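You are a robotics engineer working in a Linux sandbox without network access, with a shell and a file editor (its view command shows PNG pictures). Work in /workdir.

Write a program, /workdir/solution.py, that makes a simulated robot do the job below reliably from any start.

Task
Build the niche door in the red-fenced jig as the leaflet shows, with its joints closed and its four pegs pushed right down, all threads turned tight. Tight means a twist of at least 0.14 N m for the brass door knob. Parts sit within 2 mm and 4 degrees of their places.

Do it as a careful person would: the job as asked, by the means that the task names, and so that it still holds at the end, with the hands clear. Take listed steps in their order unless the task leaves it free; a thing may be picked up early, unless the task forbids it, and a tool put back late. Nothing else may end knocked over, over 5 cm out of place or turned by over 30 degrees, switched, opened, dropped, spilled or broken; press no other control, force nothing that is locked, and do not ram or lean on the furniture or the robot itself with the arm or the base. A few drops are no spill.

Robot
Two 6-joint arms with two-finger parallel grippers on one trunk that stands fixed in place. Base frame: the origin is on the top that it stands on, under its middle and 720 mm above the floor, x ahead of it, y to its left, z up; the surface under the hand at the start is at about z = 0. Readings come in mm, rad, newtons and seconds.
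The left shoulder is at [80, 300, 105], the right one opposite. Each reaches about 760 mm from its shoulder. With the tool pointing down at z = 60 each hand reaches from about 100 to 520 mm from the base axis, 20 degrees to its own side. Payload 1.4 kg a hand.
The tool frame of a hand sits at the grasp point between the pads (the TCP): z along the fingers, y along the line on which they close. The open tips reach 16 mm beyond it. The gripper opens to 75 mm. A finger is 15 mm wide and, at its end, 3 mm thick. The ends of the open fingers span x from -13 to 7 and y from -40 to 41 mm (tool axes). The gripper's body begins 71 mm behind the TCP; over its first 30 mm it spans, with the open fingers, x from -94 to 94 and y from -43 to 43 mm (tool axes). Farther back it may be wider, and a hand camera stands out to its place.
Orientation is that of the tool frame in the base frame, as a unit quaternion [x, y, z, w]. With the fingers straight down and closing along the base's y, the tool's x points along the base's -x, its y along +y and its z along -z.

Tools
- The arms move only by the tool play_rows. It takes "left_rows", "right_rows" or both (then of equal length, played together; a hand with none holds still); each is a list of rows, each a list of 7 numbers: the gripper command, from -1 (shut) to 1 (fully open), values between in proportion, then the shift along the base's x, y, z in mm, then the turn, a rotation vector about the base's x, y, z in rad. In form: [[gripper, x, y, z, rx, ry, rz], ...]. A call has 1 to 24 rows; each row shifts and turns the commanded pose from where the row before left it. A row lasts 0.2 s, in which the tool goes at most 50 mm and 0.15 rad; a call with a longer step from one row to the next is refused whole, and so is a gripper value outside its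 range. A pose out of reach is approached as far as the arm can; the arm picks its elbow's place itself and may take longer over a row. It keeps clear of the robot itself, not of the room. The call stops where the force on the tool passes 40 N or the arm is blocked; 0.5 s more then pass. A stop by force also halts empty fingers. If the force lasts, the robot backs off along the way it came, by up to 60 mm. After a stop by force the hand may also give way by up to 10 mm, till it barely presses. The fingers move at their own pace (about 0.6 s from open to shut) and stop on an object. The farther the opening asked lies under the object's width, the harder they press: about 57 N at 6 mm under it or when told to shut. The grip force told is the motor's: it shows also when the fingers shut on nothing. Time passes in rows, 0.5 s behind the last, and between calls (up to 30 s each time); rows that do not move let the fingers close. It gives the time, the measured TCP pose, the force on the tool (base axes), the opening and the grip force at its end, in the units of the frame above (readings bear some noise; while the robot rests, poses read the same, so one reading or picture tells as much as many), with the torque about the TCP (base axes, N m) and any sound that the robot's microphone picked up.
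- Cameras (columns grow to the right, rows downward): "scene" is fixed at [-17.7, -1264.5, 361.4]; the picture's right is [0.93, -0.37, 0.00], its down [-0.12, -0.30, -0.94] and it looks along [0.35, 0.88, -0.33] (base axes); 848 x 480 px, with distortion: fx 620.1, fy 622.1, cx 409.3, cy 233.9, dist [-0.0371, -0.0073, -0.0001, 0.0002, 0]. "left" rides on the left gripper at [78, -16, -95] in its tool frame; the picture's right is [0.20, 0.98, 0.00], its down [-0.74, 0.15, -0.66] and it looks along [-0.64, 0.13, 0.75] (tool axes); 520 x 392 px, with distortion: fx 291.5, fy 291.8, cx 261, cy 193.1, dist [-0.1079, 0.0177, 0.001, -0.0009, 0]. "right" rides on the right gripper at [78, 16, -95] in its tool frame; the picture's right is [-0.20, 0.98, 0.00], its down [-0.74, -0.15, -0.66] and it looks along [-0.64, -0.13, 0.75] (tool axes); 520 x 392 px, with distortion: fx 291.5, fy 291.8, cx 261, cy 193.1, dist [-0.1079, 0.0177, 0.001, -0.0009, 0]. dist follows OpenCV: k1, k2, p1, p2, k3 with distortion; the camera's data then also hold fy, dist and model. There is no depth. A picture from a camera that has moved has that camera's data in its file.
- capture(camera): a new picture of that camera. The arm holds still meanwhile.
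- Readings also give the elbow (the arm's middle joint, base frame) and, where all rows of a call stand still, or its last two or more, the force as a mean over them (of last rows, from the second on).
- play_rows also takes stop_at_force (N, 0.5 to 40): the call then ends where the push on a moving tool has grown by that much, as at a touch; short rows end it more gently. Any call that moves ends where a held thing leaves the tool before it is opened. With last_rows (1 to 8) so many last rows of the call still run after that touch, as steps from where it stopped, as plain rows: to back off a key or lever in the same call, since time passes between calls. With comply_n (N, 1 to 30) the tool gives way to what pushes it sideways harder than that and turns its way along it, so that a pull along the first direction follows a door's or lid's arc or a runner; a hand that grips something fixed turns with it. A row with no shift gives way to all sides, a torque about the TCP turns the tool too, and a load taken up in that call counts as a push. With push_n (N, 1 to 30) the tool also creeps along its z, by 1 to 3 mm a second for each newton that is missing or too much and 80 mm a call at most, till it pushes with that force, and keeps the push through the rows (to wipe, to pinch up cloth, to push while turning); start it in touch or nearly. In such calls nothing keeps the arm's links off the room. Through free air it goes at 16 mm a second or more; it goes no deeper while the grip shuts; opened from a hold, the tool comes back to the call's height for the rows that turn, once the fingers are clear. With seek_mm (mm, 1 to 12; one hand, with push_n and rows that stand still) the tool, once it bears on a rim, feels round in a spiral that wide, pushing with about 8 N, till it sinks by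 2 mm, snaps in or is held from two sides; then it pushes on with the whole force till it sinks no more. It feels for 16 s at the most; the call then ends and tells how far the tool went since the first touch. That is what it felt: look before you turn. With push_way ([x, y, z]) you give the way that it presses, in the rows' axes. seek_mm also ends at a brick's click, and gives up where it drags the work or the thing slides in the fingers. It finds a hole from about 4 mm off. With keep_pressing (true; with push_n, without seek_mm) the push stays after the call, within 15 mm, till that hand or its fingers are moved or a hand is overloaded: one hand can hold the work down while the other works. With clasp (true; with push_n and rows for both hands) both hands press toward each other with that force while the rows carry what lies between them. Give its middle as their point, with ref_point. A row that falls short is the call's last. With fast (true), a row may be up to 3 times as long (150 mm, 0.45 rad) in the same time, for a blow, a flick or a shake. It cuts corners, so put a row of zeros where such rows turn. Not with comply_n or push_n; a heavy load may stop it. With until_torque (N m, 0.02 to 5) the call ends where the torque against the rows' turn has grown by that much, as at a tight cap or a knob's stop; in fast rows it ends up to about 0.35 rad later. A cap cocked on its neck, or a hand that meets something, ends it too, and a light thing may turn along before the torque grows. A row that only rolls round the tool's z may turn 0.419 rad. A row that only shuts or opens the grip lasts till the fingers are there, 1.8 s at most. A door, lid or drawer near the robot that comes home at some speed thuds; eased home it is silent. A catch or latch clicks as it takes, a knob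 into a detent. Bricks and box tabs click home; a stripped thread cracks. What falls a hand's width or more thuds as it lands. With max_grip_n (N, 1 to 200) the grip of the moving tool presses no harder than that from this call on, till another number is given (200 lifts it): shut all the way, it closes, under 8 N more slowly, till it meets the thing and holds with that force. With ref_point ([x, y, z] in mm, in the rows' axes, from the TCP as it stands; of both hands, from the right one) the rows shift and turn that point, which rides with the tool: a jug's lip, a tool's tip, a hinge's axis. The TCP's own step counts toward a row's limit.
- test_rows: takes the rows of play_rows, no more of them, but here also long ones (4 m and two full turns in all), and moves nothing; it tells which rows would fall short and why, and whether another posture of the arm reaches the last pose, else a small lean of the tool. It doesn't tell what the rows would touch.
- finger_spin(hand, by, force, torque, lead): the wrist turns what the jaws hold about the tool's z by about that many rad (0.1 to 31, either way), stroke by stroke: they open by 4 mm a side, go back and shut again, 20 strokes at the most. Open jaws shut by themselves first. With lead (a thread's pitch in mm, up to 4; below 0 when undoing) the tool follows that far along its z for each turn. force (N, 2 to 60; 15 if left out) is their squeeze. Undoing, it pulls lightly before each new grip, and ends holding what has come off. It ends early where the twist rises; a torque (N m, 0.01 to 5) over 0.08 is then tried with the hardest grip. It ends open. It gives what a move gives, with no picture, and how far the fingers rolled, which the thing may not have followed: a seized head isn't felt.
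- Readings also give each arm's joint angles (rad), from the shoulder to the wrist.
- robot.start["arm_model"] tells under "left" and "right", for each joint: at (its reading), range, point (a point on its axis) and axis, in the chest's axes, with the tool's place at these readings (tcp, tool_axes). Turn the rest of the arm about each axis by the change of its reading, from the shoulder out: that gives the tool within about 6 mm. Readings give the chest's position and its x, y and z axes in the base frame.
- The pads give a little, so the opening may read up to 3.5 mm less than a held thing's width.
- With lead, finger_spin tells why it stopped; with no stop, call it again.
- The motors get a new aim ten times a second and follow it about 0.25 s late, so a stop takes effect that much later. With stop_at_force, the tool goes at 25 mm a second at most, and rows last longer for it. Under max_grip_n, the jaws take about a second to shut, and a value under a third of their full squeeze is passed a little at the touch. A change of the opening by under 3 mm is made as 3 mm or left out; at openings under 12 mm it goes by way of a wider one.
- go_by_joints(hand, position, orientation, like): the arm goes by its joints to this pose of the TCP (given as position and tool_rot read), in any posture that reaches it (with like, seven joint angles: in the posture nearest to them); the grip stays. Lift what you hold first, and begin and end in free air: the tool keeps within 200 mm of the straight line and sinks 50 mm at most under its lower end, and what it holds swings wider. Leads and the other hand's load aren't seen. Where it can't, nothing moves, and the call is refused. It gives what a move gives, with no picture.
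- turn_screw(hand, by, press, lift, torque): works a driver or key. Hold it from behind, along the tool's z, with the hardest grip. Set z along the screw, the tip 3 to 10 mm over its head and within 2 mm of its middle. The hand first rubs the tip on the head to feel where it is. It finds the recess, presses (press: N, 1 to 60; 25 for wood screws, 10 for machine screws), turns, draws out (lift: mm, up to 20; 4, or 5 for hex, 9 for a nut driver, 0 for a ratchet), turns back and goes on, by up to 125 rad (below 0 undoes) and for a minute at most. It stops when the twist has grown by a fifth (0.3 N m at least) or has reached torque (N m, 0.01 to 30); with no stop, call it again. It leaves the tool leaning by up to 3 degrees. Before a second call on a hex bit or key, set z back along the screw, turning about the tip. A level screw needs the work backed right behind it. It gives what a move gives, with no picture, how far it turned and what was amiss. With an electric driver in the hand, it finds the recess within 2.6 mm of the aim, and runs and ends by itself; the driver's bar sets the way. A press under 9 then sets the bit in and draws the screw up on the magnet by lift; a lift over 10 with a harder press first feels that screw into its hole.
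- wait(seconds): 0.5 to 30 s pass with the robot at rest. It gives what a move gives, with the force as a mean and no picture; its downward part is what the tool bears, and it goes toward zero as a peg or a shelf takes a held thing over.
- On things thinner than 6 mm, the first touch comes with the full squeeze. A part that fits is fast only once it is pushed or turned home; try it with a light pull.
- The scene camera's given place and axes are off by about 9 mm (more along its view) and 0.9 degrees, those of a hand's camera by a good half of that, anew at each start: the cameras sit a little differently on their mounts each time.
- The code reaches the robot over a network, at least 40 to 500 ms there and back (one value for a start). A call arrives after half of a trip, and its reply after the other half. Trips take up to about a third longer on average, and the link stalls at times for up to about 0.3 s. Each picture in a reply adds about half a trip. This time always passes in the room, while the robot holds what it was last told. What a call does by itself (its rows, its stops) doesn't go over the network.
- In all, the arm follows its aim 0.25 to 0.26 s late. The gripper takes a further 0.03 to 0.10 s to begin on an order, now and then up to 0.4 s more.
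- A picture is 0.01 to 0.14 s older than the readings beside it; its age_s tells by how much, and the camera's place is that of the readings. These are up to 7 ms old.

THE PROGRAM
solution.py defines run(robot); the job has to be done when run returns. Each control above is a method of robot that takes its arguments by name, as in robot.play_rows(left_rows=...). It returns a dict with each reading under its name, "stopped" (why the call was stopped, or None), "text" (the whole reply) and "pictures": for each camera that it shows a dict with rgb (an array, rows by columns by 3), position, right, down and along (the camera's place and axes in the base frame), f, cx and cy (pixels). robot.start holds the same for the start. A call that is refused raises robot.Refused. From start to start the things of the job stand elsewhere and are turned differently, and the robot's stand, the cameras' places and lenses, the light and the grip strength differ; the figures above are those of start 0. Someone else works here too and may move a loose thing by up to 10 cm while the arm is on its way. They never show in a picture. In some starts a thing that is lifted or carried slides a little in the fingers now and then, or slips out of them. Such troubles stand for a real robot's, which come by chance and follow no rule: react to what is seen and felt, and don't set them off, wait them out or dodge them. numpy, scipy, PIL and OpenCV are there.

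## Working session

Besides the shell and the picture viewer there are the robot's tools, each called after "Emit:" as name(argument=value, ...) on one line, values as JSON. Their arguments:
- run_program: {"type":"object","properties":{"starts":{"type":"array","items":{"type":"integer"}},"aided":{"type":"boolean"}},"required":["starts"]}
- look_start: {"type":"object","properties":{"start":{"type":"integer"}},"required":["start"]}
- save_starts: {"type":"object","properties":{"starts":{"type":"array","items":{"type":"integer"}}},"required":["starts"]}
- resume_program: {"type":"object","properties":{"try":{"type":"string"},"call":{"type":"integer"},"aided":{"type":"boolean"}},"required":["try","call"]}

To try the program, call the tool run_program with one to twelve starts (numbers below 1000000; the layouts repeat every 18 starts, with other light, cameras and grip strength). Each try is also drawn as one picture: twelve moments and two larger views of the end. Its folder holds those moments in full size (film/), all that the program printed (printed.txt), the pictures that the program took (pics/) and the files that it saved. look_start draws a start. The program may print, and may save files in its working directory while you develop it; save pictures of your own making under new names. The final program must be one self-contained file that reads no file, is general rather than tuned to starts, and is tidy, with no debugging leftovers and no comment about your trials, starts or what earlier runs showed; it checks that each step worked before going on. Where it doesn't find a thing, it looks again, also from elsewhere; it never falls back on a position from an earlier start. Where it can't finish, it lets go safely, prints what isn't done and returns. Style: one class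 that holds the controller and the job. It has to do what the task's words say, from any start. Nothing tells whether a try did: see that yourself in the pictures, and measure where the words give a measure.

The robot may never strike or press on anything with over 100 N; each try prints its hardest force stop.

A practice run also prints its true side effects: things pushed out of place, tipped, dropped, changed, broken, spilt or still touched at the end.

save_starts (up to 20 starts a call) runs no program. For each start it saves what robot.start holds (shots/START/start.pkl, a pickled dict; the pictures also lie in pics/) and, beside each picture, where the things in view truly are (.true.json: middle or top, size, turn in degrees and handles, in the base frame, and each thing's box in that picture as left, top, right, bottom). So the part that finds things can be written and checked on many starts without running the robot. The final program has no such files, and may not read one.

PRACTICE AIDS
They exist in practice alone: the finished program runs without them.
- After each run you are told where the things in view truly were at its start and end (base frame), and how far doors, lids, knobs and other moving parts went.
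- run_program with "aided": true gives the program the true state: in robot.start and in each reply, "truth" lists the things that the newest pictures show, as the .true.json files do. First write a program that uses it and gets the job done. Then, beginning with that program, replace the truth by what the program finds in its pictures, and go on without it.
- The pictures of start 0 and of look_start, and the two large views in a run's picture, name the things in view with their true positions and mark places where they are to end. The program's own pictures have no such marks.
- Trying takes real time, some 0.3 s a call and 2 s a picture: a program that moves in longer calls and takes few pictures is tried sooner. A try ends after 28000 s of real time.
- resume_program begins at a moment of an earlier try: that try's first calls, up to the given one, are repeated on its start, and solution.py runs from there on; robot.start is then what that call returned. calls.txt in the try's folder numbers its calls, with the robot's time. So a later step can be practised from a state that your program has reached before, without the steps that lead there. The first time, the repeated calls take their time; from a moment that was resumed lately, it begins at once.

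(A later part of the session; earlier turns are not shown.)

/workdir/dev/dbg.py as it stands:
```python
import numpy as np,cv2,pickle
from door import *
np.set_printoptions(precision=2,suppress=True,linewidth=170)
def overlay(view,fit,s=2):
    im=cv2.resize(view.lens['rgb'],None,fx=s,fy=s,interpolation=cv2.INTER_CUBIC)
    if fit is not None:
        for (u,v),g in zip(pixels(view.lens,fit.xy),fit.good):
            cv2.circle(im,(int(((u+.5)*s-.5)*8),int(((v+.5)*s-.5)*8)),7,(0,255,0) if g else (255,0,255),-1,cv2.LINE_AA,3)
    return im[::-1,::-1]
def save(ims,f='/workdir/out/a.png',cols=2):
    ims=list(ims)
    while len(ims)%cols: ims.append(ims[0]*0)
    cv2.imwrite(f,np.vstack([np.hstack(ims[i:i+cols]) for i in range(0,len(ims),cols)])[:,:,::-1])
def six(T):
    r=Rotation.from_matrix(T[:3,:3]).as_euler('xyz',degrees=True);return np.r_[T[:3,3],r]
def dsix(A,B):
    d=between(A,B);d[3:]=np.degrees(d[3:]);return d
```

```bash
cd /workdir/dev; cat p5_handling.py p6_job.py devbot.py
```

```text
    # ---- choosing grips

    def grips(self, part):
        """Tool poses in the part's frame with their costs, and the ways it may lie in the fingers when taken."""
        if part.kind in ROUND:
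            offset, yaw, pitch = combinations([0], [0], [0, 8, 16, 24, 32, -10, -20])
            ways, way_costs = flat(yaw=np.arange(0, 360, 15)), np.zeros(24)
        else:
            offset, yaw, pitch = combinations(np.array([0, 0.4, -0.4, 0.8, -0.8]) * GRIP_SPANS[part.kind], [0, 180],
                                              [0, 10, 20, 28, -12])
            rolls = np.array([0, 5, -5, 10, -10])
            ways, way_costs = pose((0, 0, 9)) @ about(0, rolls) @ pose((0, 0, -9)), np.abs(rolls) / 4
        poses = pointing(offset, 0, 0, yaw, pitch) @ pose((0, 0, -9))
        poses[:, 2, 3] = TIP_HEIGHTS[part.kind] + tip_depth(pitch)
        return Record(poses=poses, pitch=pitch, costs=np.abs(pitch) / 25 + np.abs(offset) / 40,
                      ways=ways, way_costs=way_costs)

    def effort(self, hand, tools, opening, heights):
        """How awkward these tool poses are for an arm; infinite where it cannot work there."""
        arm = self.arms[hand]
        room = np.minimum(leeway(arm, tools), leeway(arm, moved(tools, 35 * UP)))
        cost = np.where(room > 0.05, 0.12 / np.clip(room, 0.05, 0.4), np.inf)
        cost += np.maximum(170 - size((tools[..., :3, 3] - arm.base)[..., :2]), 0) / 15
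        possible = np.isfinite(cost)
        if possible.any():
            free = self.clearance(hand, tools[possible], opening, heights) > -1
            cost[possible] += np.where(free, 0, np.inf)
        return cost

    def resting_places(self, part):
        """Free, level places on the table or the jig's plate: poses by position and yaw, and which are free."""
        x, y, yaw = (v.reshape(-1, 12) for v in
                     combinations(np.arange(170, 460, 45), np.arange(-470, 471, 45), np.arange(0, 360, 30)))
        under = height_at(self.heights(part, margin=16), carry(flat(x, y, 0, yaw), part.shape.points[::3]))
        level = under.max(-1)
        free = (level - under.min(-1) < 0.5) & (level < PLATE_TOP + 1)
        rows = free.any(1)
        return flat(x, y, level, yaw)[rows], free[rows]

    def plan(self, parts, goals, upright=False):
        """The next carry: one of the parts to one of the goals, or else to a place where it can be taken anew.

        Each goal is a list of poses that the part must be brought to in one grip.
        """
        direct, indirect = [], []
        for part in parts:
            grips, heights, width = self.grips(part), self.heights(part), WIDTHS[part.kind]
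            takes = part.T @ grips.ways[:, None] @ grips.poses
            starts, ends = {}, {}
            for hand in HANDS:
                start = self.effort(hand, takes, width + GRIP_ROOM, heights) + grips.way_costs[:, None]
                end = self.effort(hand, goals[:, :, None] @ grips.poses, width + 6, heights).max(1) + 1.5 * grips.costs
                end[:, upright & (grips.pitch != 0)] = np.inf
                end += 1.5 * ((goals[:, None, -1] @ grips.poses)[..., 1, 0] > 0.7) * (part.kind == "rail")
                starts[hand], ends[hand] = start, end
                grip = np.argmin(start.min(0) + end.min(0))
                way, goal = start[:, grip].argmin(), end[:, grip].argmin()
                direct.append(Record(cost=start[way, grip] + end[goal, grip], part=part, hand=hand, goal=goal,
                                     take=grips.ways[way] @ grips.poses[grip], hold=grips.poses[grip], rest=None))
            indirect.append((part, grips, heights, starts, ends))
        plans = direct
        if min(plan.cost for plan in direct) > REGRIP_COST:
            plans = direct + [plan for options in indirect for plan in self.stop_overs(goals, *options)]
        best = min(plans, key=lambda plan: plan.cost)
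        return best if np.isfinite(best.cost) else None

    def stop_overs(self, goals, part, grips, heights, starts, ends):
        places, free = self.resting_places(part)
        if not len(places):
            return
        there = {hand: self.effort(hand, places[:, :, None] @ grips.poses, WIDTHS[part.kind] + GRIP_ROOM, heights)
                 + np.where(free, 0, np.inf)[..., None] for hand in HANDS}
        onward = np.min([(there[hand] + ends[hand].min(0)).min(-1) for hand in HANDS], axis=0)
        if part.kind in ROUND:
            onward = onward.min(1, keepdims=True)
        distance = size(places[..., :2, 3] - goals[:, 0, :2, 3].mean(0))
        onward = np.minimum(onward, 30 + distance / 50) + distance / 400
        for hand in HANDS:
            cost = there[hand] + starts[hand].min(0) + grips.costs / 2 + onward[..., None]
            place, yaw, grip = np.unravel_index(cost.argmin(), cost.shape)
            way = starts[hand][:, grip].argmin()
            yield Record(cost=cost[place, yaw, grip] + REGRIP_COST - 1, part=part, hand=hand, goal=None,
                         take=grips.ways[way] @ grips.poses[grip], hold=grips.poses[grip], rest=places[place, yaw])

    # ---- taking and putting down

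    def fetch(self, parts, goals, upright=False):
        """Gets one of the parts into a grip that suits one of the goals; gives the plan that did it."""
        for _ in range(10):
            plan = self.plan(parts, goals, upright)
            if plan is None:
                raise RuntimeError(f"no {parts[0].kind} can be reached")
            if self.take(plan.hand, plan.part, plan.take):
                if plan.rest is None:
                    return plan
                self.put_down(plan.hand, plan.part, plan.rest)
        raise RuntimeError(f"the {parts[0].kind} could not be taken")

    def sight(self, hand, part):
        """Looks for a part where it is expected, and around there; tells whether it has kept its place."""
        before = part.T
        self.loosen(part.slot, spread((3, 3, 0), (0, 0, 0 if part.kind in ROUND else 2)))
        if not self.look(hand, part, starts=4):
            self.search(part)
            return False
        return size(between(before, part.T)[:3]) < 12

    def take(self, hand, part, grip):
        """Takes a part and lifts it a little; False if it has to be planned anew."""
        width = WIDTHS[part.kind]
        self.take_turn(hand)
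        self.arms[hand].grip = (width + GRIP_ROOM) / 37.5 - 1
        self.travel(hand, moved(part.T @ grip, 35 * UP))
        if not self.sight(hand, part):
            return False
        self.settle(hand, moved(part.T @ grip, 30 * UP), within=2.0)
        self.glide(hand, moved(part.T @ grip, 4 * UP), stride=10.0)
        if not self.look(hand, part):
            self.rise(hand, 35)
            return False
        self.settle(hand, part.T @ grip)
        lying = inv(self.tool(hand)) @ part.T
        self.set_opening(hand, 0, max_grip_n=200)
        if abs(self.arms[hand].opening - width + 1) > 3.5:
            self.set_opening(hand, width + GRIP_ROOM)
            self.rise(hand, 35)
            return False
        across = lying[:3, 1] * np.sign(lying[1, 1])
        if part.kind in ROUND:
            across = unit([0, 1, 0] - lying[:3, 2] * lying[1, 2])
        lying = pose((0, 0, 9), np.cross(across, [0, 1, 0])) @ pose((0, 0, -9)) @ lying
        lying[1, 3] = 0
        self.assume(part, lying, spread((1.5, 0.3, 1.5), (0.6, 1.5, 0.6)), hand)
        self.rise(hand, 20)
        return True

    def rise(self, hand, height):
        self.glide(hand, moved(self.tool(hand), height * UP), stride=12.0)

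    def tool_for(self, part, T):
        """The tool pose that puts a held part at T."""
        return T @ inv(part.T)

    def check_hold(self, hand, part):
        """Measures how a held part lies in the fingers, where it may have slid."""
        self.loosen(part.slot, spread((1.5, 0.1, 1.5), (0.3, 1.5, 0.3)))
        return self.look(hand, part, starts=4)

    def let_go(self, hand, part, level, room=GRIP_ROOM):
        """Opens the fingers from a part that rests at the given level."""
        T = self.where(part)
        self.assume(part, flat(T[0, 3], T[1, 3], level, heading(T)), RESTING)
        self.set_opening(hand, WIDTHS[part.kind] + room)

    def put_down(self, hand, part, T):
        self.travel(hand, self.tool_for(part, moved(T, 15 * UP)))
        self.check_hold(hand, part)
        self.settle(hand, self.tool_for(part, moved(T, 4 * UP)), within=1.2)
        self.glide(hand, self.tool_for(part, moved(T, -2 * UP)), stride=3.0)
        self.let_go(hand, part, T[2, 3])
        self.rise(hand, 35)
        self.look(hand, part)

    # ---- sliding the boards together

    def door(self):
        """The door's frame: on the plate under the grooved stile's middle, with the jig's axes."""
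        return self.grooved.T @ flat(yaw=180)

    def offset(self, part, place):
        """How far a part is from its place in the door: shift in the door's axes, then turn."""
        return between(place, inv(self.door()) @ self.where(part))

    def review(self, hand, part):
        """Looks at the door after it was touched, which may have shifted its parts and bent the arm."""
        for body in self.known():
            if (body.fitted or body is part) and not body.holder:
                self.loosen(body.slot, spread((0.7, 1.5, 0), (0, 0, 0.4)))
        if part.holder:
            self.loosen(self.arms[hand].slot[18:], spread(1.0, 0.6))
            return self.check_hold(hand, part)
        return self.look(hand, part, starts=4)

    def lay_down(self, parts, place, run, short, aside=0.0):
        """Lays one of the parts on the plate, run mm before its place, in a grip that reaches to short mm before it.

        Gives the hand, the part and a function for tool poses by the part's offset from its place.
        """
        plan = self.fetch(parts, np.array([[self.door() @ pose((0, -gap, 0)) @ place for gap in (run, short)]]))
        hand, part = plan.hand, plan.part
        self.travel(hand, self.tool_for(part, self.door() @ pose((aside, -run, 14)) @ place))
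        self.check_hold(hand, part)
        self.settle(hand, self.tool_for(part, self.door() @ pose((aside, -run, 4)) @ place), within=1.5)
        self.look(hand)
        door, grip = self.door(), inv(part.T)

        def at(x, y, z, yaw=0.0):
            return door @ pose((x, y, z)) @ place @ flat(yaw=yaw) @ grip

        self.settle(hand, at(aside, -run, 3))
        self.press(hand, at(aside, -run, -3))
        return hand, part, at

    def advance(self, hand, at, goal, height):
        """Slides on till the tool is at the goal, swaying wherever the part catches; tells whether it got there."""
        for attempt in range(5):
            self.press(hand, at(0, goal + 5, height), stride=4.0, stop_at_force=6)
            reached = (inv(self.door()) @ self.tool(hand))[1, 3] - (inv(self.door()) @ at(0, 0, 0))[1, 3]
            self.debug("advance", between(at(0, 0, 0), self.tool(hand)))
            if reached > goal - 4:
                return True
            self.press(hand, at(0, reached - 3, height), *[at(side * (5 + attempt), reached + 8, height, side * turn)
                                                           for turn in (2, -2) for side in (1, -1)])
        return False

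    def fit_rail(self, rails, place):
        """Leads the tenon into the stile's groove, along it to the mortise, and home."""
        outward = np.sign(place[0, 3])
        hand, rail, at = self.lay_down(rails, place, 42, 0, -3.5 * outward)
        self.play(hand, np.zeros((1, 6)), max_grip_n=8)
        self.press(hand, at(-3 * outward, -21, -4), at(5 * outward, -19, -4))
        self.advance(hand, at, 0, -4)
        self.press(hand, at(0, 22, -6))
        self.debug("home", between(at(0, 0, 0), self.tool(hand)))
        self.press(hand, at(0, 4, -1))
        self.let_go(hand, rail, PLATE_TOP, room=10)
        self.glide(hand, at(0, 0, 40), stride=10.0)
        self.review(hand, rail)
        self.debug("left at", self.offset(rail, place))
        rail.fitted = True

    def fit_board(self, boards, place, run, short):
        """Pushes a slat or the studded stile in. It lies loose between the fingers, as a grip would cant it."""
        hand, board, at = self.lay_down(boards, place, run, short)
        self.let_go(hand, board, PLATE_TOP, room=6)
        self.glide(hand, at(0, -run, 1.5))
        self.advance(hand, at, 3 - short, 1.0)
        self.glide(hand, at(0, -short, 1.5), at(0, -short, 30), stride=10.0)
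        self.assume(board, self.door() @ pose((0, -short, 0)) @ place, spread((1, 3, 0.1), (0.05, 0.05, 1)))
        self.review(hand, board)
        self.debug("left at", self.offset(board, place))
        self.push_home(board, place, WIDTHS[board.kind] / 2 + 3.5)
        board.fitted = True

    def stance(self, points, yaws, heights):
        """The hand and the tool's axes that bring the shut fingertips most easily to all of these points."""
        yaw, pitch = combinations(yaws, [0, 10, 20, 28])
        axes = pointing(0, 0, 0, yaw, pitch) @ pose((0, 0, -9))
        axes[:, 2, 3] = tip_depth(pitch)
        tools = pose(points)[:, None] @ axes
        costs = np.array([self.effort(hand, tools, 0, heights).max(0) + pitch / 15 for hand in HANDS])
        if not np.isfinite(costs.min()):
            raise RuntimeError("a place on the door cannot be reached")
        hand, choice = np.unravel_index(costs.argmin(), costs.shape)
        return HANDS[hand], axes[choice]

    def push_home(self, part, place, back, push=35.0):
        """Pushes a part toward the grooved stile with the shut fingertips, which stand back mm behind its middle."""
        door, gap = self.door(), self.offset(part, place)[1]
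        tip = spot(door, place[:3, 3] + [0, -back, 4])
        ahead = door[:3, 1]
        hand, axes = self.stance([tip + (gap - 8) * ahead, tip - 4 * ahead], heading(door) + np.array([0, 180]),
                                 self.heights(part))
        self.take_turn(hand)
        self.arms[hand].grip = -0.97

        def at(y, z=0.0):
            return pose(tip + y * ahead + z * UP) @ axes

        self.travel(hand, at(gap - 9, 3))
        self.settle(hand, at(gap - 9), within=1.5)
        self.press(hand, at(4), at(push, -5))
        self.debug("pushed", between(at(0), self.tool(hand)))
        self.press(hand, at(-10))
        self.glide(hand, at(-12, 50))
        self.assume(part, door @ place, spread((1, 4, 0.1), (0.05, 0.05, 1)))
        self.review(hand, part)
        self.debug("pushed to", self.offset(part, place))

    def debug(self, what, step):
        self.tell(what, np.r_[step[:3], np.degrees(step[3:])])
"""dev subclass: logging, overlays, checkpoints, truth-based finding"""
import sys,os,time,json,traceback,copy
from dbg import *
import door
class Proxy:
    def __init__(s,robot,bot=None): s.r=robot;s.n=0;s.log=open('log.txt','a',buffering=1);s.truth={}
    def __getattr__(s,name):
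        f=getattr(s.r,name)
        if name in('start','Refused'): return f
        def call(**k):
            r=f(**k);s.n+=1
            o={a:b for a,b in k.items() if not a.endswith('_rows')};h=k.get('hand') or k.get('camera') or('left' if 'left_rows' in k else 'right')
            if name=='play_rows':
                R=np.array(k[h+'_rows']);d=R[:,1:].sum(0);d[3:]*=57.3
                s.log.write(f"#{s.n} t{r['clock']:.1f} {h[0]} n{len(R)} g{R[-1,0]:.2f} d{d} {o or ''} -> {np.array(r[h+'_position'])} F{np.array(r[h+'_ft_force'])} w{r[h+'_grip_width']} {r['stopped'] or ''}\n")
            elif name!='capture': s.log.write(f"#{s.n} {name} {o} {r['text'][:600]}\n")
            s.last=r
            if r.get('truth'): s.lasttruth=r['truth']
            return r
        return call
def truth_pose(t):
    k=t['name'];c=t['centre'];z=t['foot_top_z'][0]
    if 'leaflet' in k: return flat(c[0],c[1],0,t['yaw']+90)@pose((-96,0,0))
    return flat(c[0],c[1],z,t['yaw']+(0 if 'rail' in k or 'peg' in k or 'knob' in k else 90)+(180 if 'stile' in k and 0 else 0))
class Dev(DoorBuilder):
    def __init__(s,robot):
        super().__init__(Proxy(robot));s.np=0
    def say(s,*a): s.robot.log.write(' '.join(map(str,a))+'\n')
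    def tell(s,*a): s.say(*a);print(*a)
    def accept(s,fit): super().accept(fit);s.lastfit=fit
    def fit(s,view,bodies,starts=1):
        f=super().fit(view,bodies,starts);s.tried=f
        if f is not None and (f.shares.min()<.5): s.say('      weak',[(b.kind,int(c),round(float(x),2)) for b,c,x in zip(f.bodies,f.counts,f.shares) if x<.5])
        return f
    def capture(s,hand):
        v=super().capture(hand);s.np+=1;v.n=s.robot.n
        pickle.dump((hand,v.lens,{k:x for k,x in v.reading.items() if k.startswith(hand)}),open(f'v{v.n:03d}.pkl','wb'));return v
    def study(s,view,starts=1):
        s.lastfit=s.tried=None;s.take_reading(view.hand,view.reading);T0=s.tool(view.hand);out=super().study(view,starts);f=s.lastfit or s.tried
        n=getattr(view,'n',0);cv2.imwrite(f'o{n:03d}.jpg',overlay(view,f,1.5)[:,:,::-1])
        if s.lastfit: pickle.dump((f.poses,[b.kind for b in f.bodies],f.shares,view.free>0,[(b.kind,s.where(b)) for b in s.known() if not any(b is x for x in f.bodies)]),open(f'f{n:03d}.pkl','wb'))
        s.say(f'#{n} look',view.hand[0],'dtool',dsix(T0,s.tool(view.hand)),[(b.kind[:4],int(c),round(float(x),2)) for b,c,x in zip(f.bodies,f.counts,f.shares)] if s.lastfit else 'NOFIT')
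        return out
    def rel(s,body): return six(inv(s.jig.T)@s.where(body))
    def plan(s,*a,**k):
        t=time.time();p=super().plan(*a,**k)
        if p: s.say('plan',p.part.kind,six(p.part.T)[[0,1,5]],p.hand,'cost',round(p.cost,1),'goal',p.goal,'rest',None if p.rest is None else six(p.rest)[[0,1,2,5]],'take',six(p.take@about(1,180)),round(time.time()-t,1),'s')
        return p
    def checkpoint(s,name):
        d={k:v for k,v in s.__dict__.items() if k not in('robot','lastfit','tried')};pickle.dump((s.robot.n,d),open(f'cp_{name}.pkl','wb'));s.say('checkpoint',name,'call',s.robot.n)
    @classmethod
    def resume(cls,robot,path):
        s=cls.__new__(cls);n,d=pickle.load(open(path,'rb'));s.__dict__.update(d);s.robot=Proxy(robot);s.robot.n=n
        for b in s.bodies:
            if b.kind in SHAPES: b.shape=SHAPES[b.kind]
        for a in s.arms.values(): a.aim=getattr(a,'aim',None)
        s.note({**robot.start,'stopped':None});return s
    def truth_survey(s,start):
        T={}
        for c in('scene','left','right'):
            for t in json.load(open(f'/workdir/shots/{start%18}/pics/000_{c}.true.json'))['things']: T[t['name'],tuple(t['centre'])]=t
        for h in HANDS: s.calibrate_mount(h,s.robot.start['pictures'][h])
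        for t in T.values():
            b=next(b for b in s.bodies if b.T is None and b.kind.split()[0] in t['name'])
            s.assume(b,truth_pose(t),spread((2,2,.1),(.05,.05,1)))
        s.assume(s.jig,s.grooved.T@flat(0,0,-12,0),spread((.5,.5,0),(0,0,.2)));s.grooved.T=s.jig.T@flat(0,0,12,180)
        y=s.jig.T[1,3]
        for h in HANDS:
            arm=s.arms[h];s.take_turn(h)
            for dy in(0,-150):
                az=np.degrees(np.arctan2(y+dy-arm.base[1],280));d=np.hypot(y+dy-arm.base[1],280)
                s.travel(h,flat(*arm.base,az)@pointing(np.clip(d-30,200,400),0,130,0,15));s.study(s.capture(h),10)
    def search(s,part):
        s.tell('search',part.kind);T=[t for t in s.robot.lasttruth if part.kind.split()[0] in t['name']]
        others=[b for b in s.known() if b.kind==part.kind and b is not part]
        T=[t for t in T if all(size(b.T[:2,3]-t['centre'][:2])>15 for b in others)]
        t=min(T,key=lambda t:size(part.T[:2,3]-t['centre'][:2]));s.assume(part,truth_pose(t),spread((2,2,.1),(.05,.05,1)))
def start_number(): return int(os.getcwd().split('start')[-1].split('_')[0])
```

```bash
cd /workdir; ls runs/013_start0 | head -100; sed -n 1,200p runs/013_start0/log.txt | cut -c1-200 | tail -75
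```

```text
calls.txt
cp_rails.pkl
f004.pkl
f006.pkl
f011.pkl
f013.pkl
f015.pkl
f018.pkl
f026.pkl
f029.pkl
f038.pkl
f041.pkl
f044.pkl
f052.pkl
f054.pkl
f072.pkl
f075.pkl
f078.pkl
f086.pkl
f091.pkl
f106.pkl
film
film.png
log.txt
o004.jpg
o006.jpg
o011.jpg
o013.jpg
o015.jpg
o018.jpg
o026.jpg
o029.jpg
o038.jpg
o041.jpg
o044.jpg
o052.jpg
o054.jpg
o072.jpg
o075.jpg
o078.jpg
o086.jpg
o091.jpg
o106.jpg
pics
printed.txt
solution.py
v004.pkl
v006.pkl
v011.pkl
v013.pkl
v015.pkl
v018.pkl
v026.pkl
v029.pkl
v038.pkl
v041.pkl
v044.pkl
v052.pkl
v054.pkl
v072.pkl
v075.pkl
v078.pkl
v086.pkl
v091.pkl
v106.pkl
#52 look r dtool [-0.08 -0.22 -0.24  0.08  0.27 -0.02] [('jig', 73, 0.58), ('stud', 196, 0.99), ('rail', 113, 0.95)]
#53 t108.5 r n2 g-1.00 d[ -3.95  -0.73 -17.62   0.09  -0.81  -0.34]  -> [ 241.7 -306.5   39.5] F[-0.2 -0.5 -0.2] w44.3 
#54 look r dtool [0.46 0.14 0.04 0.09 0.08 0.03] [('jig', 88, 0.57), ('stud', 230, 0.99), ('rail', 117, 0.92)]
#55 t110.1 r n2 g-1.00 d[-0.76 -0.29 -5.73  0.11 -0.19 -0.22]  -> [ 240.8 -307.2   36.3] F[-0.1  1.2  3.6] w44.3 
#56 t111.6 r n1 g-1.00 d[0. 0. 0. 0. 0. 0.] {'max_grip_n': 8} -> [ 240.6 -307.2   36.4] F[0.  0.8 2.9] w45.0 
#57 t113.8 r n7 g-1.00 d[-8.09 21.8  -0.63 -0.27 -0.14  0.06]  -> [ 239.2 -292.6   35.4] F[ 2.5 -1.8  2.4] w45.0 
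#58 t115.5 r n7 g-1.00 d[ 5.57 23.    0.24 -0.22 -0.19  0.06] {'stop_at_force': 6} -> [ 239.7 -292.7   36.1] F[ 0.2  0.2 -0.6] w45.0 stopped in row 5 (right hand): the force on the tool changed by as 
advance [  1.17 -26.25  -1.37  -5.45  -1.71  -0.25]
#59 t118.7 r n12 g-1.00 d[-6.68  8.38 -3.05  5.65  1.86  1.89]  -> [ 238.8 -289.2   34.8] F[ 1.6 -2.1  1.5] w45.0 
#60 t120.3 r n6 g-1.00 d[ 5.59 22.23  0.29 -0.31 -0.23 -1.93] {'stop_at_force': 6} -> [ 239.7 -293.    36. ] F[ 0.6 -1.3 -0.9] w45.0 stopped in row 4 (right hand): the force on the tool changed by as 
advance [  1.16 -26.64  -1.31  -4.9   -1.84  -0.11]
#61 t123.7 r n13 g-1.00 d[-7.63  8.3  -2.98  5.06  1.97  1.78]  -> [ 239.  -287.9   34.8] F[ 1.5 -3.4  1.6] w45.0 
#62 t125.5 r n7 g-1.00 d[ 6.59 22.61  0.29 -0.31 -0.23 -1.93] {'stop_at_force': 6} -> [ 239.8 -291.2   35.9] F[ 0.4 -0.3  0.2] w45.0 stopped in row 5 (right hand): the force on the tool changed by as 
advance [  1.19 -24.75  -1.5   -4.88  -1.52  -0.17]
#63 t128.8 r n13 g-1.00 d[-8.64  8.27 -2.83  5.05  1.65  1.84]  -> [ 238.9 -287.1   34.9] F[ 1.1 -3.2  0.1] w45.0 
#64 t130.6 r n6 g-1.00 d[ 7.55 20.82  0.25 -0.29 -0.22 -1.93] {'stop_at_force': 6} -> [ 239.8 -289.5   35.2] F[ 0.3  0.1 -0.5] w45.0 stopped in row 5 (right hand): the force on the tool changed by as 
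advance [  1.16 -22.99  -2.22  -4.89  -1.51  -0.09]
#65 t134.5 r n16 g-1.00 d[-9.59  8.25 -2.11  5.05  1.64  1.76]  -> [ 238.5 -286.2   34.7] F[ 1.7 -2.5 -0.3] w45.0 
#66 t136.3 r n6 g-1.00 d[ 8.5  19.16  0.22 -0.27 -0.21 -1.94] {'stop_at_force': 6} -> [ 239.8 -288.8   35.1] F[ 1.2 -0.4 -1.4] w45.0 stopped in row 5 (right hand): the force on the tool changed by as 
advance [  1.15 -22.26  -2.29  -4.71  -1.53  -0.16]
#67 t140.3 r n16 g-1.00 d[-10.56   8.22  -2.     4.87   1.66   1.84]  -> [ 238.  -285.6   34.5] F[ 1.3 -2.9 -0.8] w45.3 
#68 t142.7 r n8 g-1.00 d[ 9.93 34.83 -1.6  -0.4  -0.34 -1.9 ]  -> [ 240.1 -280.8   35.5] F[  3.  -13.8  -1.8] w45.0 
home [  0.77 -13.36  -2.9   -9.33  -1.27  -0.52]
#69 t144.3 r n4 g-1.00 d[ -0.44 -17.31   4.79   0.15   0.15  -0.04]  -> [ 239.8 -281.4   36.5] F[ 1.6 -2.7 -0.8] w45.0 
#70 t145.3 r n1 g0.47 d[0. 0. 0. 0. 0. 0.]  -> [ 243.6 -265.8   36.4] F[ 1.  -1.1 -0.7] w54.9 
#71 t147.1 r n5 g0.47 d[ 0.29 -3.98 41.01  0.04  0.03 -0.01]  -> [ 239.  -265.6   75.5] F[-0.6  1.3 -0.6] w54.9 
#72 look r dtool [ 0.89  1.1   0.28  0.05 -0.03 -0.13] [('jig', 139, 0.84), ('stud', 246, 0.99), ('knob', 28, 0.5), ('rail', 45, 0.64), ('rail', 189, 0.94)]
left at [  2.53 -25.77  -0.08   0.02   0.    -1.32]
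checkpoint rails call 72
plan slat [243.31 -59.91   8.36] right cost 0.6 goal 0 rest None take [-0.   0.  18.8  0.  -0.   0. ] 0.0 s
#73 t153.7 r n24 g1.00 d[ 11.96 175.61 -18.04  16.98  17.21  84.55]  -> [250.1 -89.4  58.9] F[-2.2 -1.3 -0.4] w75.0 
#74 t155.2 r n4 g1.00 d[-4.84 22.85 -2.11  2.15  1.53 11.34]  -> [245.1 -66.   57.3] F[ 0.1  0.  -0.2] w75.0 
#75 look r dtool [-0.4  -0.71  0.14 -0.11  0.04 -0.07] [('jig', 328, 0.93), ('groo', 94, 0.87), ('rail', 184, 0.79), ('rail', 48, 0.73), ('slat', 130, 0.95), ('slat', 193, 0.5), ('peg', 29, 0.93)]
#76 t157.3 r n1 g1.00 d[ 2.28 -0.74 -6.93  0.44 -0.36  0.61]  -> [247.4 -65.1  51.2] F[-0.1 -0.1  0.1] w75.0 
#77 t158.7 r n3 g1.00 d[ -0.22  -1.4  -26.87  -0.17  -0.18  -0.31]  -> [246.8 -66.4  25.6] F[-0.2  0.8 -0.3] w75.0 
      weak [('slat', 140, 0.31)]
#78 look r dtool [-0.8   0.68  0.46  0.02  0.04 -0.01] [('jig', 174, 0.75), ('groo', 75, 0.84), ('rail', 125, 0.79), ('slat', 131, 0.85)]
#79 t160.2 r n1 g1.00 d[ 1.1  -0.74 -5.71 -0.09 -0.21 -0.25]  -> [247.5 -67.4  17.7] F[ 0.3  0.7 -0.4] w75.0 
#80 t161.2 r n1 g1.00 d[ 0.22  0.23  1.68  0.01 -0.14 -0.03]  -> [246.9 -67.4  18.1] F[-0.3 -0.5 -0.6] w75.0 
#81 t162.1 r n1 g1.00 d[ 0.68  0.23  1.4   0.09 -0.15 -0.2 ]  -> [247.7 -67.1  18.9] F[1.2 0.5 0.7] w75.0 
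#82 t163.1 r n1 g1.00 d[ 0.06  0.01  0.81 -0.1   0.1   0.06]  -> [247.4 -68.   19.8] F[ 0.1 -0.1 -0.3] w75.0 
#83 t164.7 r n1 g-1.00 d[0. 0. 0. 0. 0. 0.] {'max_grip_n': 200} -> [248.1 -67.3  20.7] F[0.6 0.3 0.1] w54.2 
#84 t165.9 r n2 g-1.00 d[ 0.13 -0.21 20.03  0.    0.   -0.  ]  -> [246.8 -68.6  36.7] F[ 0.   0.1 -1. ] w54.2 
#85 t170.9 r n21 g-1.00 d[  91.8  -307.15    8.65    1.49    1.38   -8.46]  -> [ 341.4 -374.2   50.1] F[ 1.  -1.  -0.1] w54.2 
#86 look r dtool [-0.08  0.83  0.16  0.02 -0.04  0.07] [('jig', 60, 0.98), ('stud', 155, 0.93), ('rail', 136, 0.74), ('slat', 91, 0.7)]
#87 t172.8 r n2 g-1.00 d[ -2.7   -2.11 -13.47  -0.25   0.51  -0.13]  -> [ 340.1 -376.    41.5] F[1.7 0.5 3.2] w54.2 
#88 t173.8 r n1 g-1.00 d[-1.06 -0.14 -3.64  0.08  0.2   0.17]  -> [ 340.1 -376.    40.2] F[1.9 0.6 6.8] w54.2 
#89 t174.8 r n1 g-1.00 d[-1.05 -0.14 -2.67 -0.01  0.37  0.17]  -> [ 340.1 -376.    40.3] F[1.4 0.4 6.5] w54.2 
#90 t175.7 r n1 g-1.00 d[-1.05 -0.14 -2.73 -0.01  0.37  0.17]  -> [ 340.  -376.1   40.3] F[ 1.4 -0.1  7.4] w54.2 
      weak [('slat', 90, 0.42)]
#91 look r dtool [-0.06  0.25  0.24  0.01 -0.02 -0.  ] [('jig', 59, 0.98), ('stud', 144, 0.92), ('rail', 138, 0.73)]
#92 t177.2 r n1 g-1.00 d[-1.22 -0.33 -4.88 -0.02  0.51  0.22]  -> [ 340.  -376.    40.1] F[ 0.4  0.1 10.6] w54.2 
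#93 t178.1 r n1 g-1.00 d[-0.92 -0.32 -3.49 -0.02  0.38  0.17]  -> [ 339.9 -376.    40. ] F[ 1.1  0.8 13.4] w54.2 
#94 t179.1 r n1 g-1.00 d[-0.84 -0.31 -3.42 -0.02  0.38  0.08]  -> [ 339.8 -376.3   39.8] F[ 2.2  0.5 17.2] w54.2 
#95 t180.0 r n1 g-1.00 d[-0.77 -0.07 -3.27 -0.02  0.38  0.08]  -> [ 339.9 -376.3   39.7] F[-0.3  0.7 17.4] w54.2 
#96 t181.4 r n3 g-1.00 d[ -1.13  -0.11 -10.27  -0.03   0.51   0.11]  -> [ 339.9 -376.4   39.5] F[ 0.4  0.3 23.3] w54.2 
#97 t182.6 r n1 g0.63 d[0. 0. 0. 0. 0. 0.]  -> [ 337.3 -375.3   30.6] F[-1.   0.9  0.7] w61.4 stopped in row 1 (right hand): the force on the tool passed its limit at 73 N (the readings are from after
#98 t184.0 r n1 g0.63 d[ 0.01  0.01  4.51 -0.   -0.    0.  ]  -> [ 338.4 -376.    31.3] F[-0.1  0.8  0.9] w61.4 
#99 t188.0 r n24 g0.63 d[ 0.73 92.17  1.09 -0.67 -0.87 -0.04] {'stop_at_force': 6} -> [ 335.9 -342.5   32.3] F[ 0.5 -0.2  0.3] w60.8 stopped in row 16 (right hand): the force on the tool changed by as
advance [  -3.32 -131.39   -0.44   -4.29    1.08   -2.7 ]
#100 t191.2 r n12 g0.63 d[-2.08  8.07  1.21  4.56 -1.    4.46]  -> [ 334.2 -340.7   33. ] F[ 0.5 -3.2  0.8] w61.7 
#101 t193.5 r n24 g0.63 d[ 5.17 93.06 -0.14 -0.63 -0.41 -1.7 ] {'stop_at_force': 6} -> [ 333.8 -341.1   33.7] F[-1.4 -1.1  1.5] w60.1 stopped in row 8 (right hand): the force on the tool changed by as
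advance [  -5.55 -129.78    0.99   -7.34    0.51   -2.44]
#102 t197.0 r n14 g0.63 d[-0.98  8.33 -0.17  7.65 -0.38  4.05]  -> [ 333.1 -338.9   35.6] F[ 0.6 -3.   2.5] w60.8 
#103 t202.6 r n24 g0.63 d[ 6.02 91.72 -0.13 -0.62 -0.41 -1.7 ] {'stop_at_force': 6} -> [ 331.8 -240.8   34.9] F[-1.2 -1.8 -0.1] w60.1 
#104 t204.1 r n4 g0.63 d[ 1.05 15.34  0.01 -0.09 -0.08 -0.28] {'stop_at_force': 6} -> [ 331.8 -226.1   35.1] F[-1.5 -0.5  0.2] w59.8 
advance [ -8.03 -12.46   2.38   0.93   1.51   0.3 ]
#105 t205.7 r n4 g0.63 d[-0.05 -7.94 29.05  0.04  0.04 -0.  ]  -> [ 339.2 -227.3   58.9] F[ 0.6 -0.9 -0.5] w59.8 
      weak [('slat', 120, 0.07)]
      weak [('grooved stile', 145, 0.5)]
#106 look r dtool [ 0.11  0.1   0.22 -0.14  0.03  0.08] [('jig', 169, 0.92), ('stud', 78, 0.87), ('knob', 45, 0.67), ('rail', 108, 0.62), ('rail', 36, 1.0), ('peg', 29, 1.0), ('peg', 52, 1.0)]
left at [  0.01 -20.01  -0.     0.    -0.     0.  ]
#107 t209.7 r n5 g-0.97 d[  0.02 -45.3  -23.75  -1.31  -0.05  -0.8 ]  -> [ 318.  -241.9   63. ] F[-0.4  4.2 13.9] w17.1 
#108 t211.4 r n5 g-0.97 d[ 21.29 -30.65 -30.67  -7.6   -4.81   7.27]  -> [ 317.7 -244.    58.6] F[-3.5 11.4 33.5] w18.0 
#109 t212.6 r n3 g-0.97 d[ 16.18 -21.41 -19.7   -5.89  -2.41   3.89]  -> [ 313.7 -233.    67.8] F[-0.9  0.6  5. ] w15.8 stopped in row 3 (right hand): the force on the tool passed its limit at 45 N (t
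```

View /workdir/start0/pics/000_scene.png

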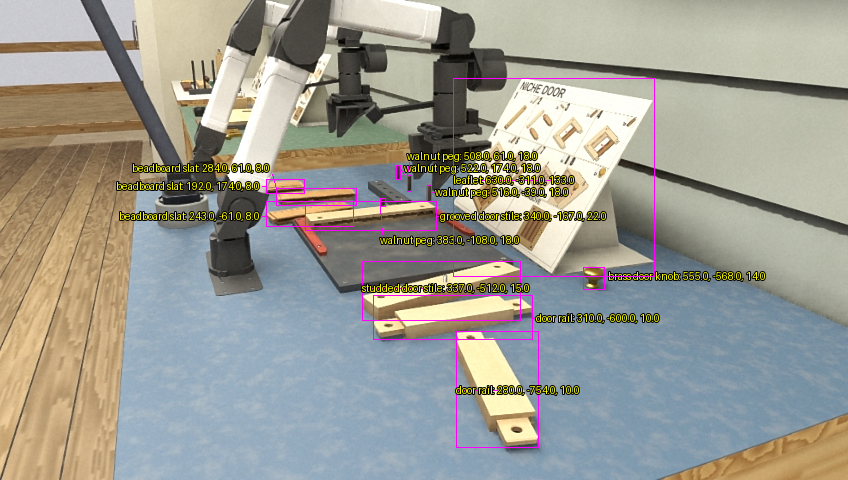

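View /workdir/runs/013_start0/film.png

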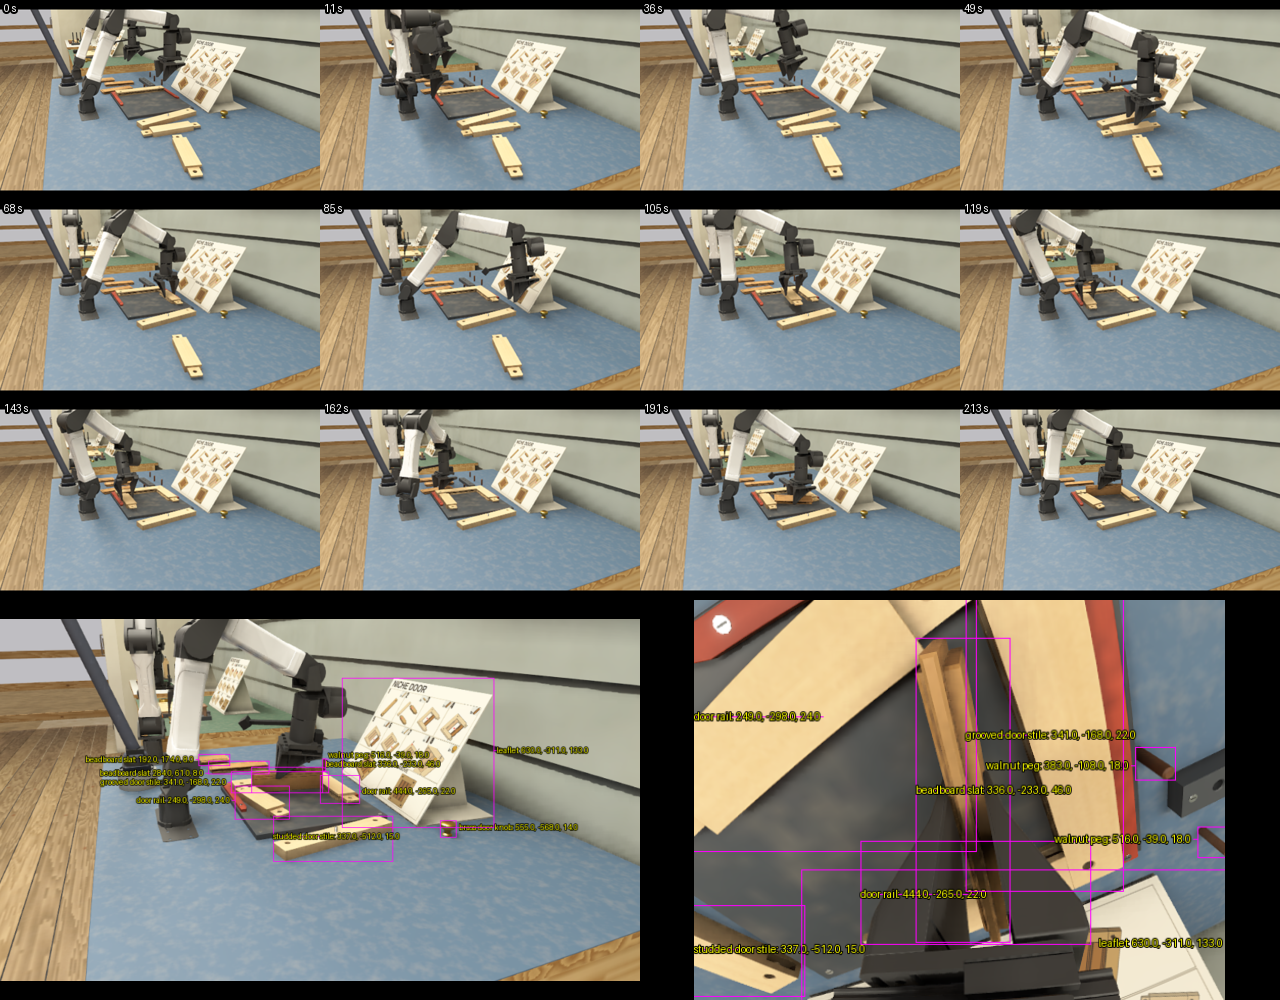

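```bash
cd /workdir; cat dev/show.py dev/dbg.py; sed -n 1,56p runs/013_start0/log.txt | cut -c1-200 | tail -36; python dev/show.py 013 0 29 41 54 72
```

```text
import sys,glob,cv2,numpy as np
d=glob.glob(f'/workdir/runs/{int(sys.argv[1]):03d}_start{sys.argv[2]}*')[0];ims=[]
for n in sys.argv[3:]:
    im=cv2.imread(f'{d}/o{int(n):03d}.jpg').copy();cv2.putText(im,n,(5,25),0,.9,(0,255,255),2);ims.append(im)
c=min(2,len(ims)) if len(ims)<5 else 3
if c==3: ims=[cv2.resize(i,(520,392),interpolation=cv2.INTER_AREA) for i in ims]
while len(ims)%c: ims.append(ims[0]*0)
cv2.imwrite('/workdir/out/a.png',np.vstack([np.hstack(ims[i:i+c]) for i in range(0,len(ims),c)]))
import numpy as np,cv2,pickle
from door import *
np.set_printoptions(precision=2,suppress=True,linewidth=170)
def overlay(view,fit,s=2):
    im=cv2.resize(view.lens['rgb'],None,fx=s,fy=s,interpolation=cv2.INTER_CUBIC)
    if fit is not None:
        for (u,v),g in zip(pixels(view.lens,fit.xy),fit.good):
            cv2.circle(im,(int(((u+.5)*s-.5)*8),int(((v+.5)*s-.5)*8)),7,(0,255,0) if g else (255,0,255),-1,cv2.LINE_AA,3)
    return im[::-1,::-1]
def save(ims,f='/workdir/out/a.png',cols=2):
    ims=list(ims)
    while len(ims)%cols: ims.append(ims[0]*0)
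    cv2.imwrite(f,np.vstack([np.hstack(ims[i:i+cols]) for i in range(0,len(ims),cols)])[:,:,::-1])
def six(T):
    r=Rotation.from_matrix(T[:3,:3]).as_euler('xyz',degrees=True);return np.r_[T[:3,3],r]
def dsix(A,B):
    d=between(A,B);d[3:]=np.degrees(d[3:]);return d
#18 look r dtool [-0.37 -0.01 -0.25  0.1  -0.1   0.13] [('jig', 55, 0.73), ('stud', 175, 0.86), ('rail', 162, 0.99), ('rail', 147, 0.78)]
#19 t51.9 r n1 g0.73 d[-0.07  0.62 -3.8  -0.25  0.07 -0.02]  -> [ 313.1 -593.    27.6] F[-0.9  0.3 -0.2] w65.1 
#20 t52.8 r n1 g0.73 d[-0.89  0.01 -0.15 -0.19  0.14 -0.18]  -> [ 310.2 -593.5   26.5] F[ 2.  -1.5 -0.2] w65.1 
#21 t53.8 r n1 g0.73 d[ 1.27  0.38  0.66 -0.02 -0.14  0.34]  -> [ 312.2 -591.7   26.3] F[-2.4  1.5 -0.7] w65.1 
#22 t54.7 r n1 g0.73 d[-0.24 -0.97  0.8  -0.12 -0.23 -0.08]  -> [ 311.9 -593.8   26. ] F[ 1.1 -0.2 -0.2] w65.1 
#23 t56.4 r n1 g-1.00 d[0. 0. 0. 0. 0. 0.] {'max_grip_n': 200} -> [ 312.3 -592.6   26.1] F[ 0.2 -0.8 -0.1] w44.3 
#24 t57.5 r n2 g-1.00 d[ 0.16  0.15 20.01 -0.   -0.    0.  ]  -> [ 311.4 -592.5   41.3] F[ 1.1 -0.1 -1.6] w44.3 
#25 t61.9 r n18 g-1.00 d[125.29 283.09   7.34   3.26  -0.36  91.76]  -> [ 436.9 -310.3   51.9] F[-0.4 -0.3  0.3] w44.3 
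#26 look r dtool [-1.36 -1.03 -1.17 -0.08  0.16 -0.19] [('jig', 58, 0.9), ('groo', 196, 0.97), ('rail', 103, 0.94), ('slat', 89, 0.73), ('slat', 34, 0.74), ('slat', 57, 0.79)]
#27 t64.0 r n2 g-1.00 d[  0.89   2.01 -12.54  -1.07   0.06   0.31]  -> [ 437.1 -308.4   41.3] F[ 0.6  0.4 -0.3] w44.3 
#28 t65.1 r n1 g-1.00 d[ 0.44  0.01 -1.51 -0.15  0.09 -0.09]  -> [ 437.5 -308.1   39.2] F[-2.3 -0.7 -0.5] w44.3 
#29 look r dtool [-0.13 -0.64 -0.33 -0.01 -0.13 -0.1 ] [('jig', 54, 0.89), ('groo', 182, 0.91), ('rail', 118, 0.98), ('slat', 47, 0.87), ('slat', 32, 0.72), ('slat', 42, 0.69)]
#30 t66.7 r n2 g-1.00 d[ 0.33  0.38 -6.6   0.05  0.17 -0.12]  -> [ 438.1 -307.5   34.2] F[-0.2  0.   1.4] w44.3 
#31 t67.7 r n1 g-1.00 d[0. 0. 0. 0. 0. 0.] {'max_grip_n': 8} -> [ 438.2 -307.5   34.2] F[-0.2  0.2  0.7] w45.0 
#32 t69.8 r n7 g-1.00 d[ 8.63 22.58 -0.73 -0.09 -0.1   0.  ]  -> [ 440.9 -288.6   34.9] F[-4.  -1.6  0. ] w45.0 
#33 t72.0 r n7 g-1.00 d[-4.79 23.49  0.2  -0.1  -0.09  0.  ] {'stop_at_force': 6} -> [ 440.5 -265.9   34.7] F[-0.9 -2.2 -0.1] w45.0 
advance [-0.95  1.18 -1.3  -1.59  0.43 -0.78]
#34 t73.5 r n4 g-1.00 d[ 0.14 16.69 -1.82 -0.06 -0.07  0.  ]  -> [ 440.4 -262.8   35. ] F[-1.7 -5.6  0.2] w45.0 
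home [-1.17  4.47 -1.2  -3.42  0.42 -0.75]
#35 t75.1 r n4 g-1.00 d[ -0.16 -17.69   4.81   0.07   0.08  -0.  ]  -> [ 441.  -265.8   35. ] F[0.5 0.9 1.5] w45.0 
#36 t76.2 r n1 g0.47 d[0. 0. 0. 0. 0. 0.]  -> [ 436.6 -265.8   35.5] F[-0.5 -0.8 -0.1] w54.9 
#37 t78.0 r n5 g0.47 d[-0.16 -4.18 41.02  0.02  0.02 -0.  ]  -> [ 443.3 -267.8   74.2] F[-1.8 -0.3  0.3] w54.9 
#38 look r dtool [-0.8   0.04  0.71 -0.02 -0.13  0.14] [('jig', 117, 0.79), ('groo', 222, 0.95), ('rail', 110, 1.0), ('slat', 135, 0.9), ('slat', 29, 0.62), ('slat', 21, 0.81), ('peg', 23, 1.0)]
left at [-1.76  0.35 -0.07  0.    0.   -0.96]
plan rail [ 281.12 -754.23 -103.26] right cost 4.0 goal 0 rest None take [ -3.08   0.    25.74   0.   -20.     0.  ] 0.0 s
#39 t84.7 r n24 g0.73 d[ -13.33 -252.7    10.97   -8.01  -13.71  -99.58]  -> [ 431.8 -517.3   88.2] F[ 2.5 -0.3  0.9] w64.8 
#40 t89.9 r n22 g0.73 d[-142.58 -223.09  -22.53  -12.11  -15.76  -90.02]  -> [ 288.9 -742.7   63.4] F[ 0.8 -2.2  0.6] w64.8 
#41 look r dtool [ 0.22  0.03 -0.58  0.13 -0.06  0.02] [('rail', 142, 1.0)]
#42 t91.2 r n1 g0.73 d[-4.44 -1.21 -4.97 -0.16 -0.8  -0.7 ]  -> [ 284.4 -742.8   57.1] F[ 0.3 -1.  -0.8] w64.8 
#43 t92.6 r n3 g0.73 d[ -0.06  -1.66 -24.67   0.16  -0.     0.31]  -> [ 284.5 -748.    40.2] F[ 1.1 -0.7  0.2] w64.8 
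#44 look r dtool [-0.14 -0.27  0.46 -0.   -0.03 -0.  ] [('rail', 158, 0.97)]
#45 t94.2 r n2 g0.73 d[ -0.07   4.07 -12.26   0.79   0.48   0.05]  -> [ 281.9 -741.1   21. ] F[-0.2  0.8 -0.5] w64.8 
#46 t95.2 r n1 g0.73 d[ 1.89 -2.19  5.24 -0.53 -0.32 -0.04]  -> [ 283.4 -742.    26.3] F[-0.2  0.2 -0.5] w64.8 
#47 t96.3 r n1 g0.73 d[ 0.77 -1.52  1.28 -0.21 -0.18 -0.09]  -> [ 284.9 -743.6   28.4] F[ 0.1 -0.3  0.5] w64.8 
#48 t98.0 r n1 g-1.00 d[0. 0. 0. 0. 0. 0.] {'max_grip_n': 200} -> [ 285.4 -744.1   28.1] F[0.5 0.4 0.1] w44.3 
#49 t99.1 r n2 g-1.00 d[ 0.13  0.36 20.   -0.    0.    0.  ]  -> [ 283.  -742.4   44.8] F[ 1.   0.1 -1.8] w44.3 
```

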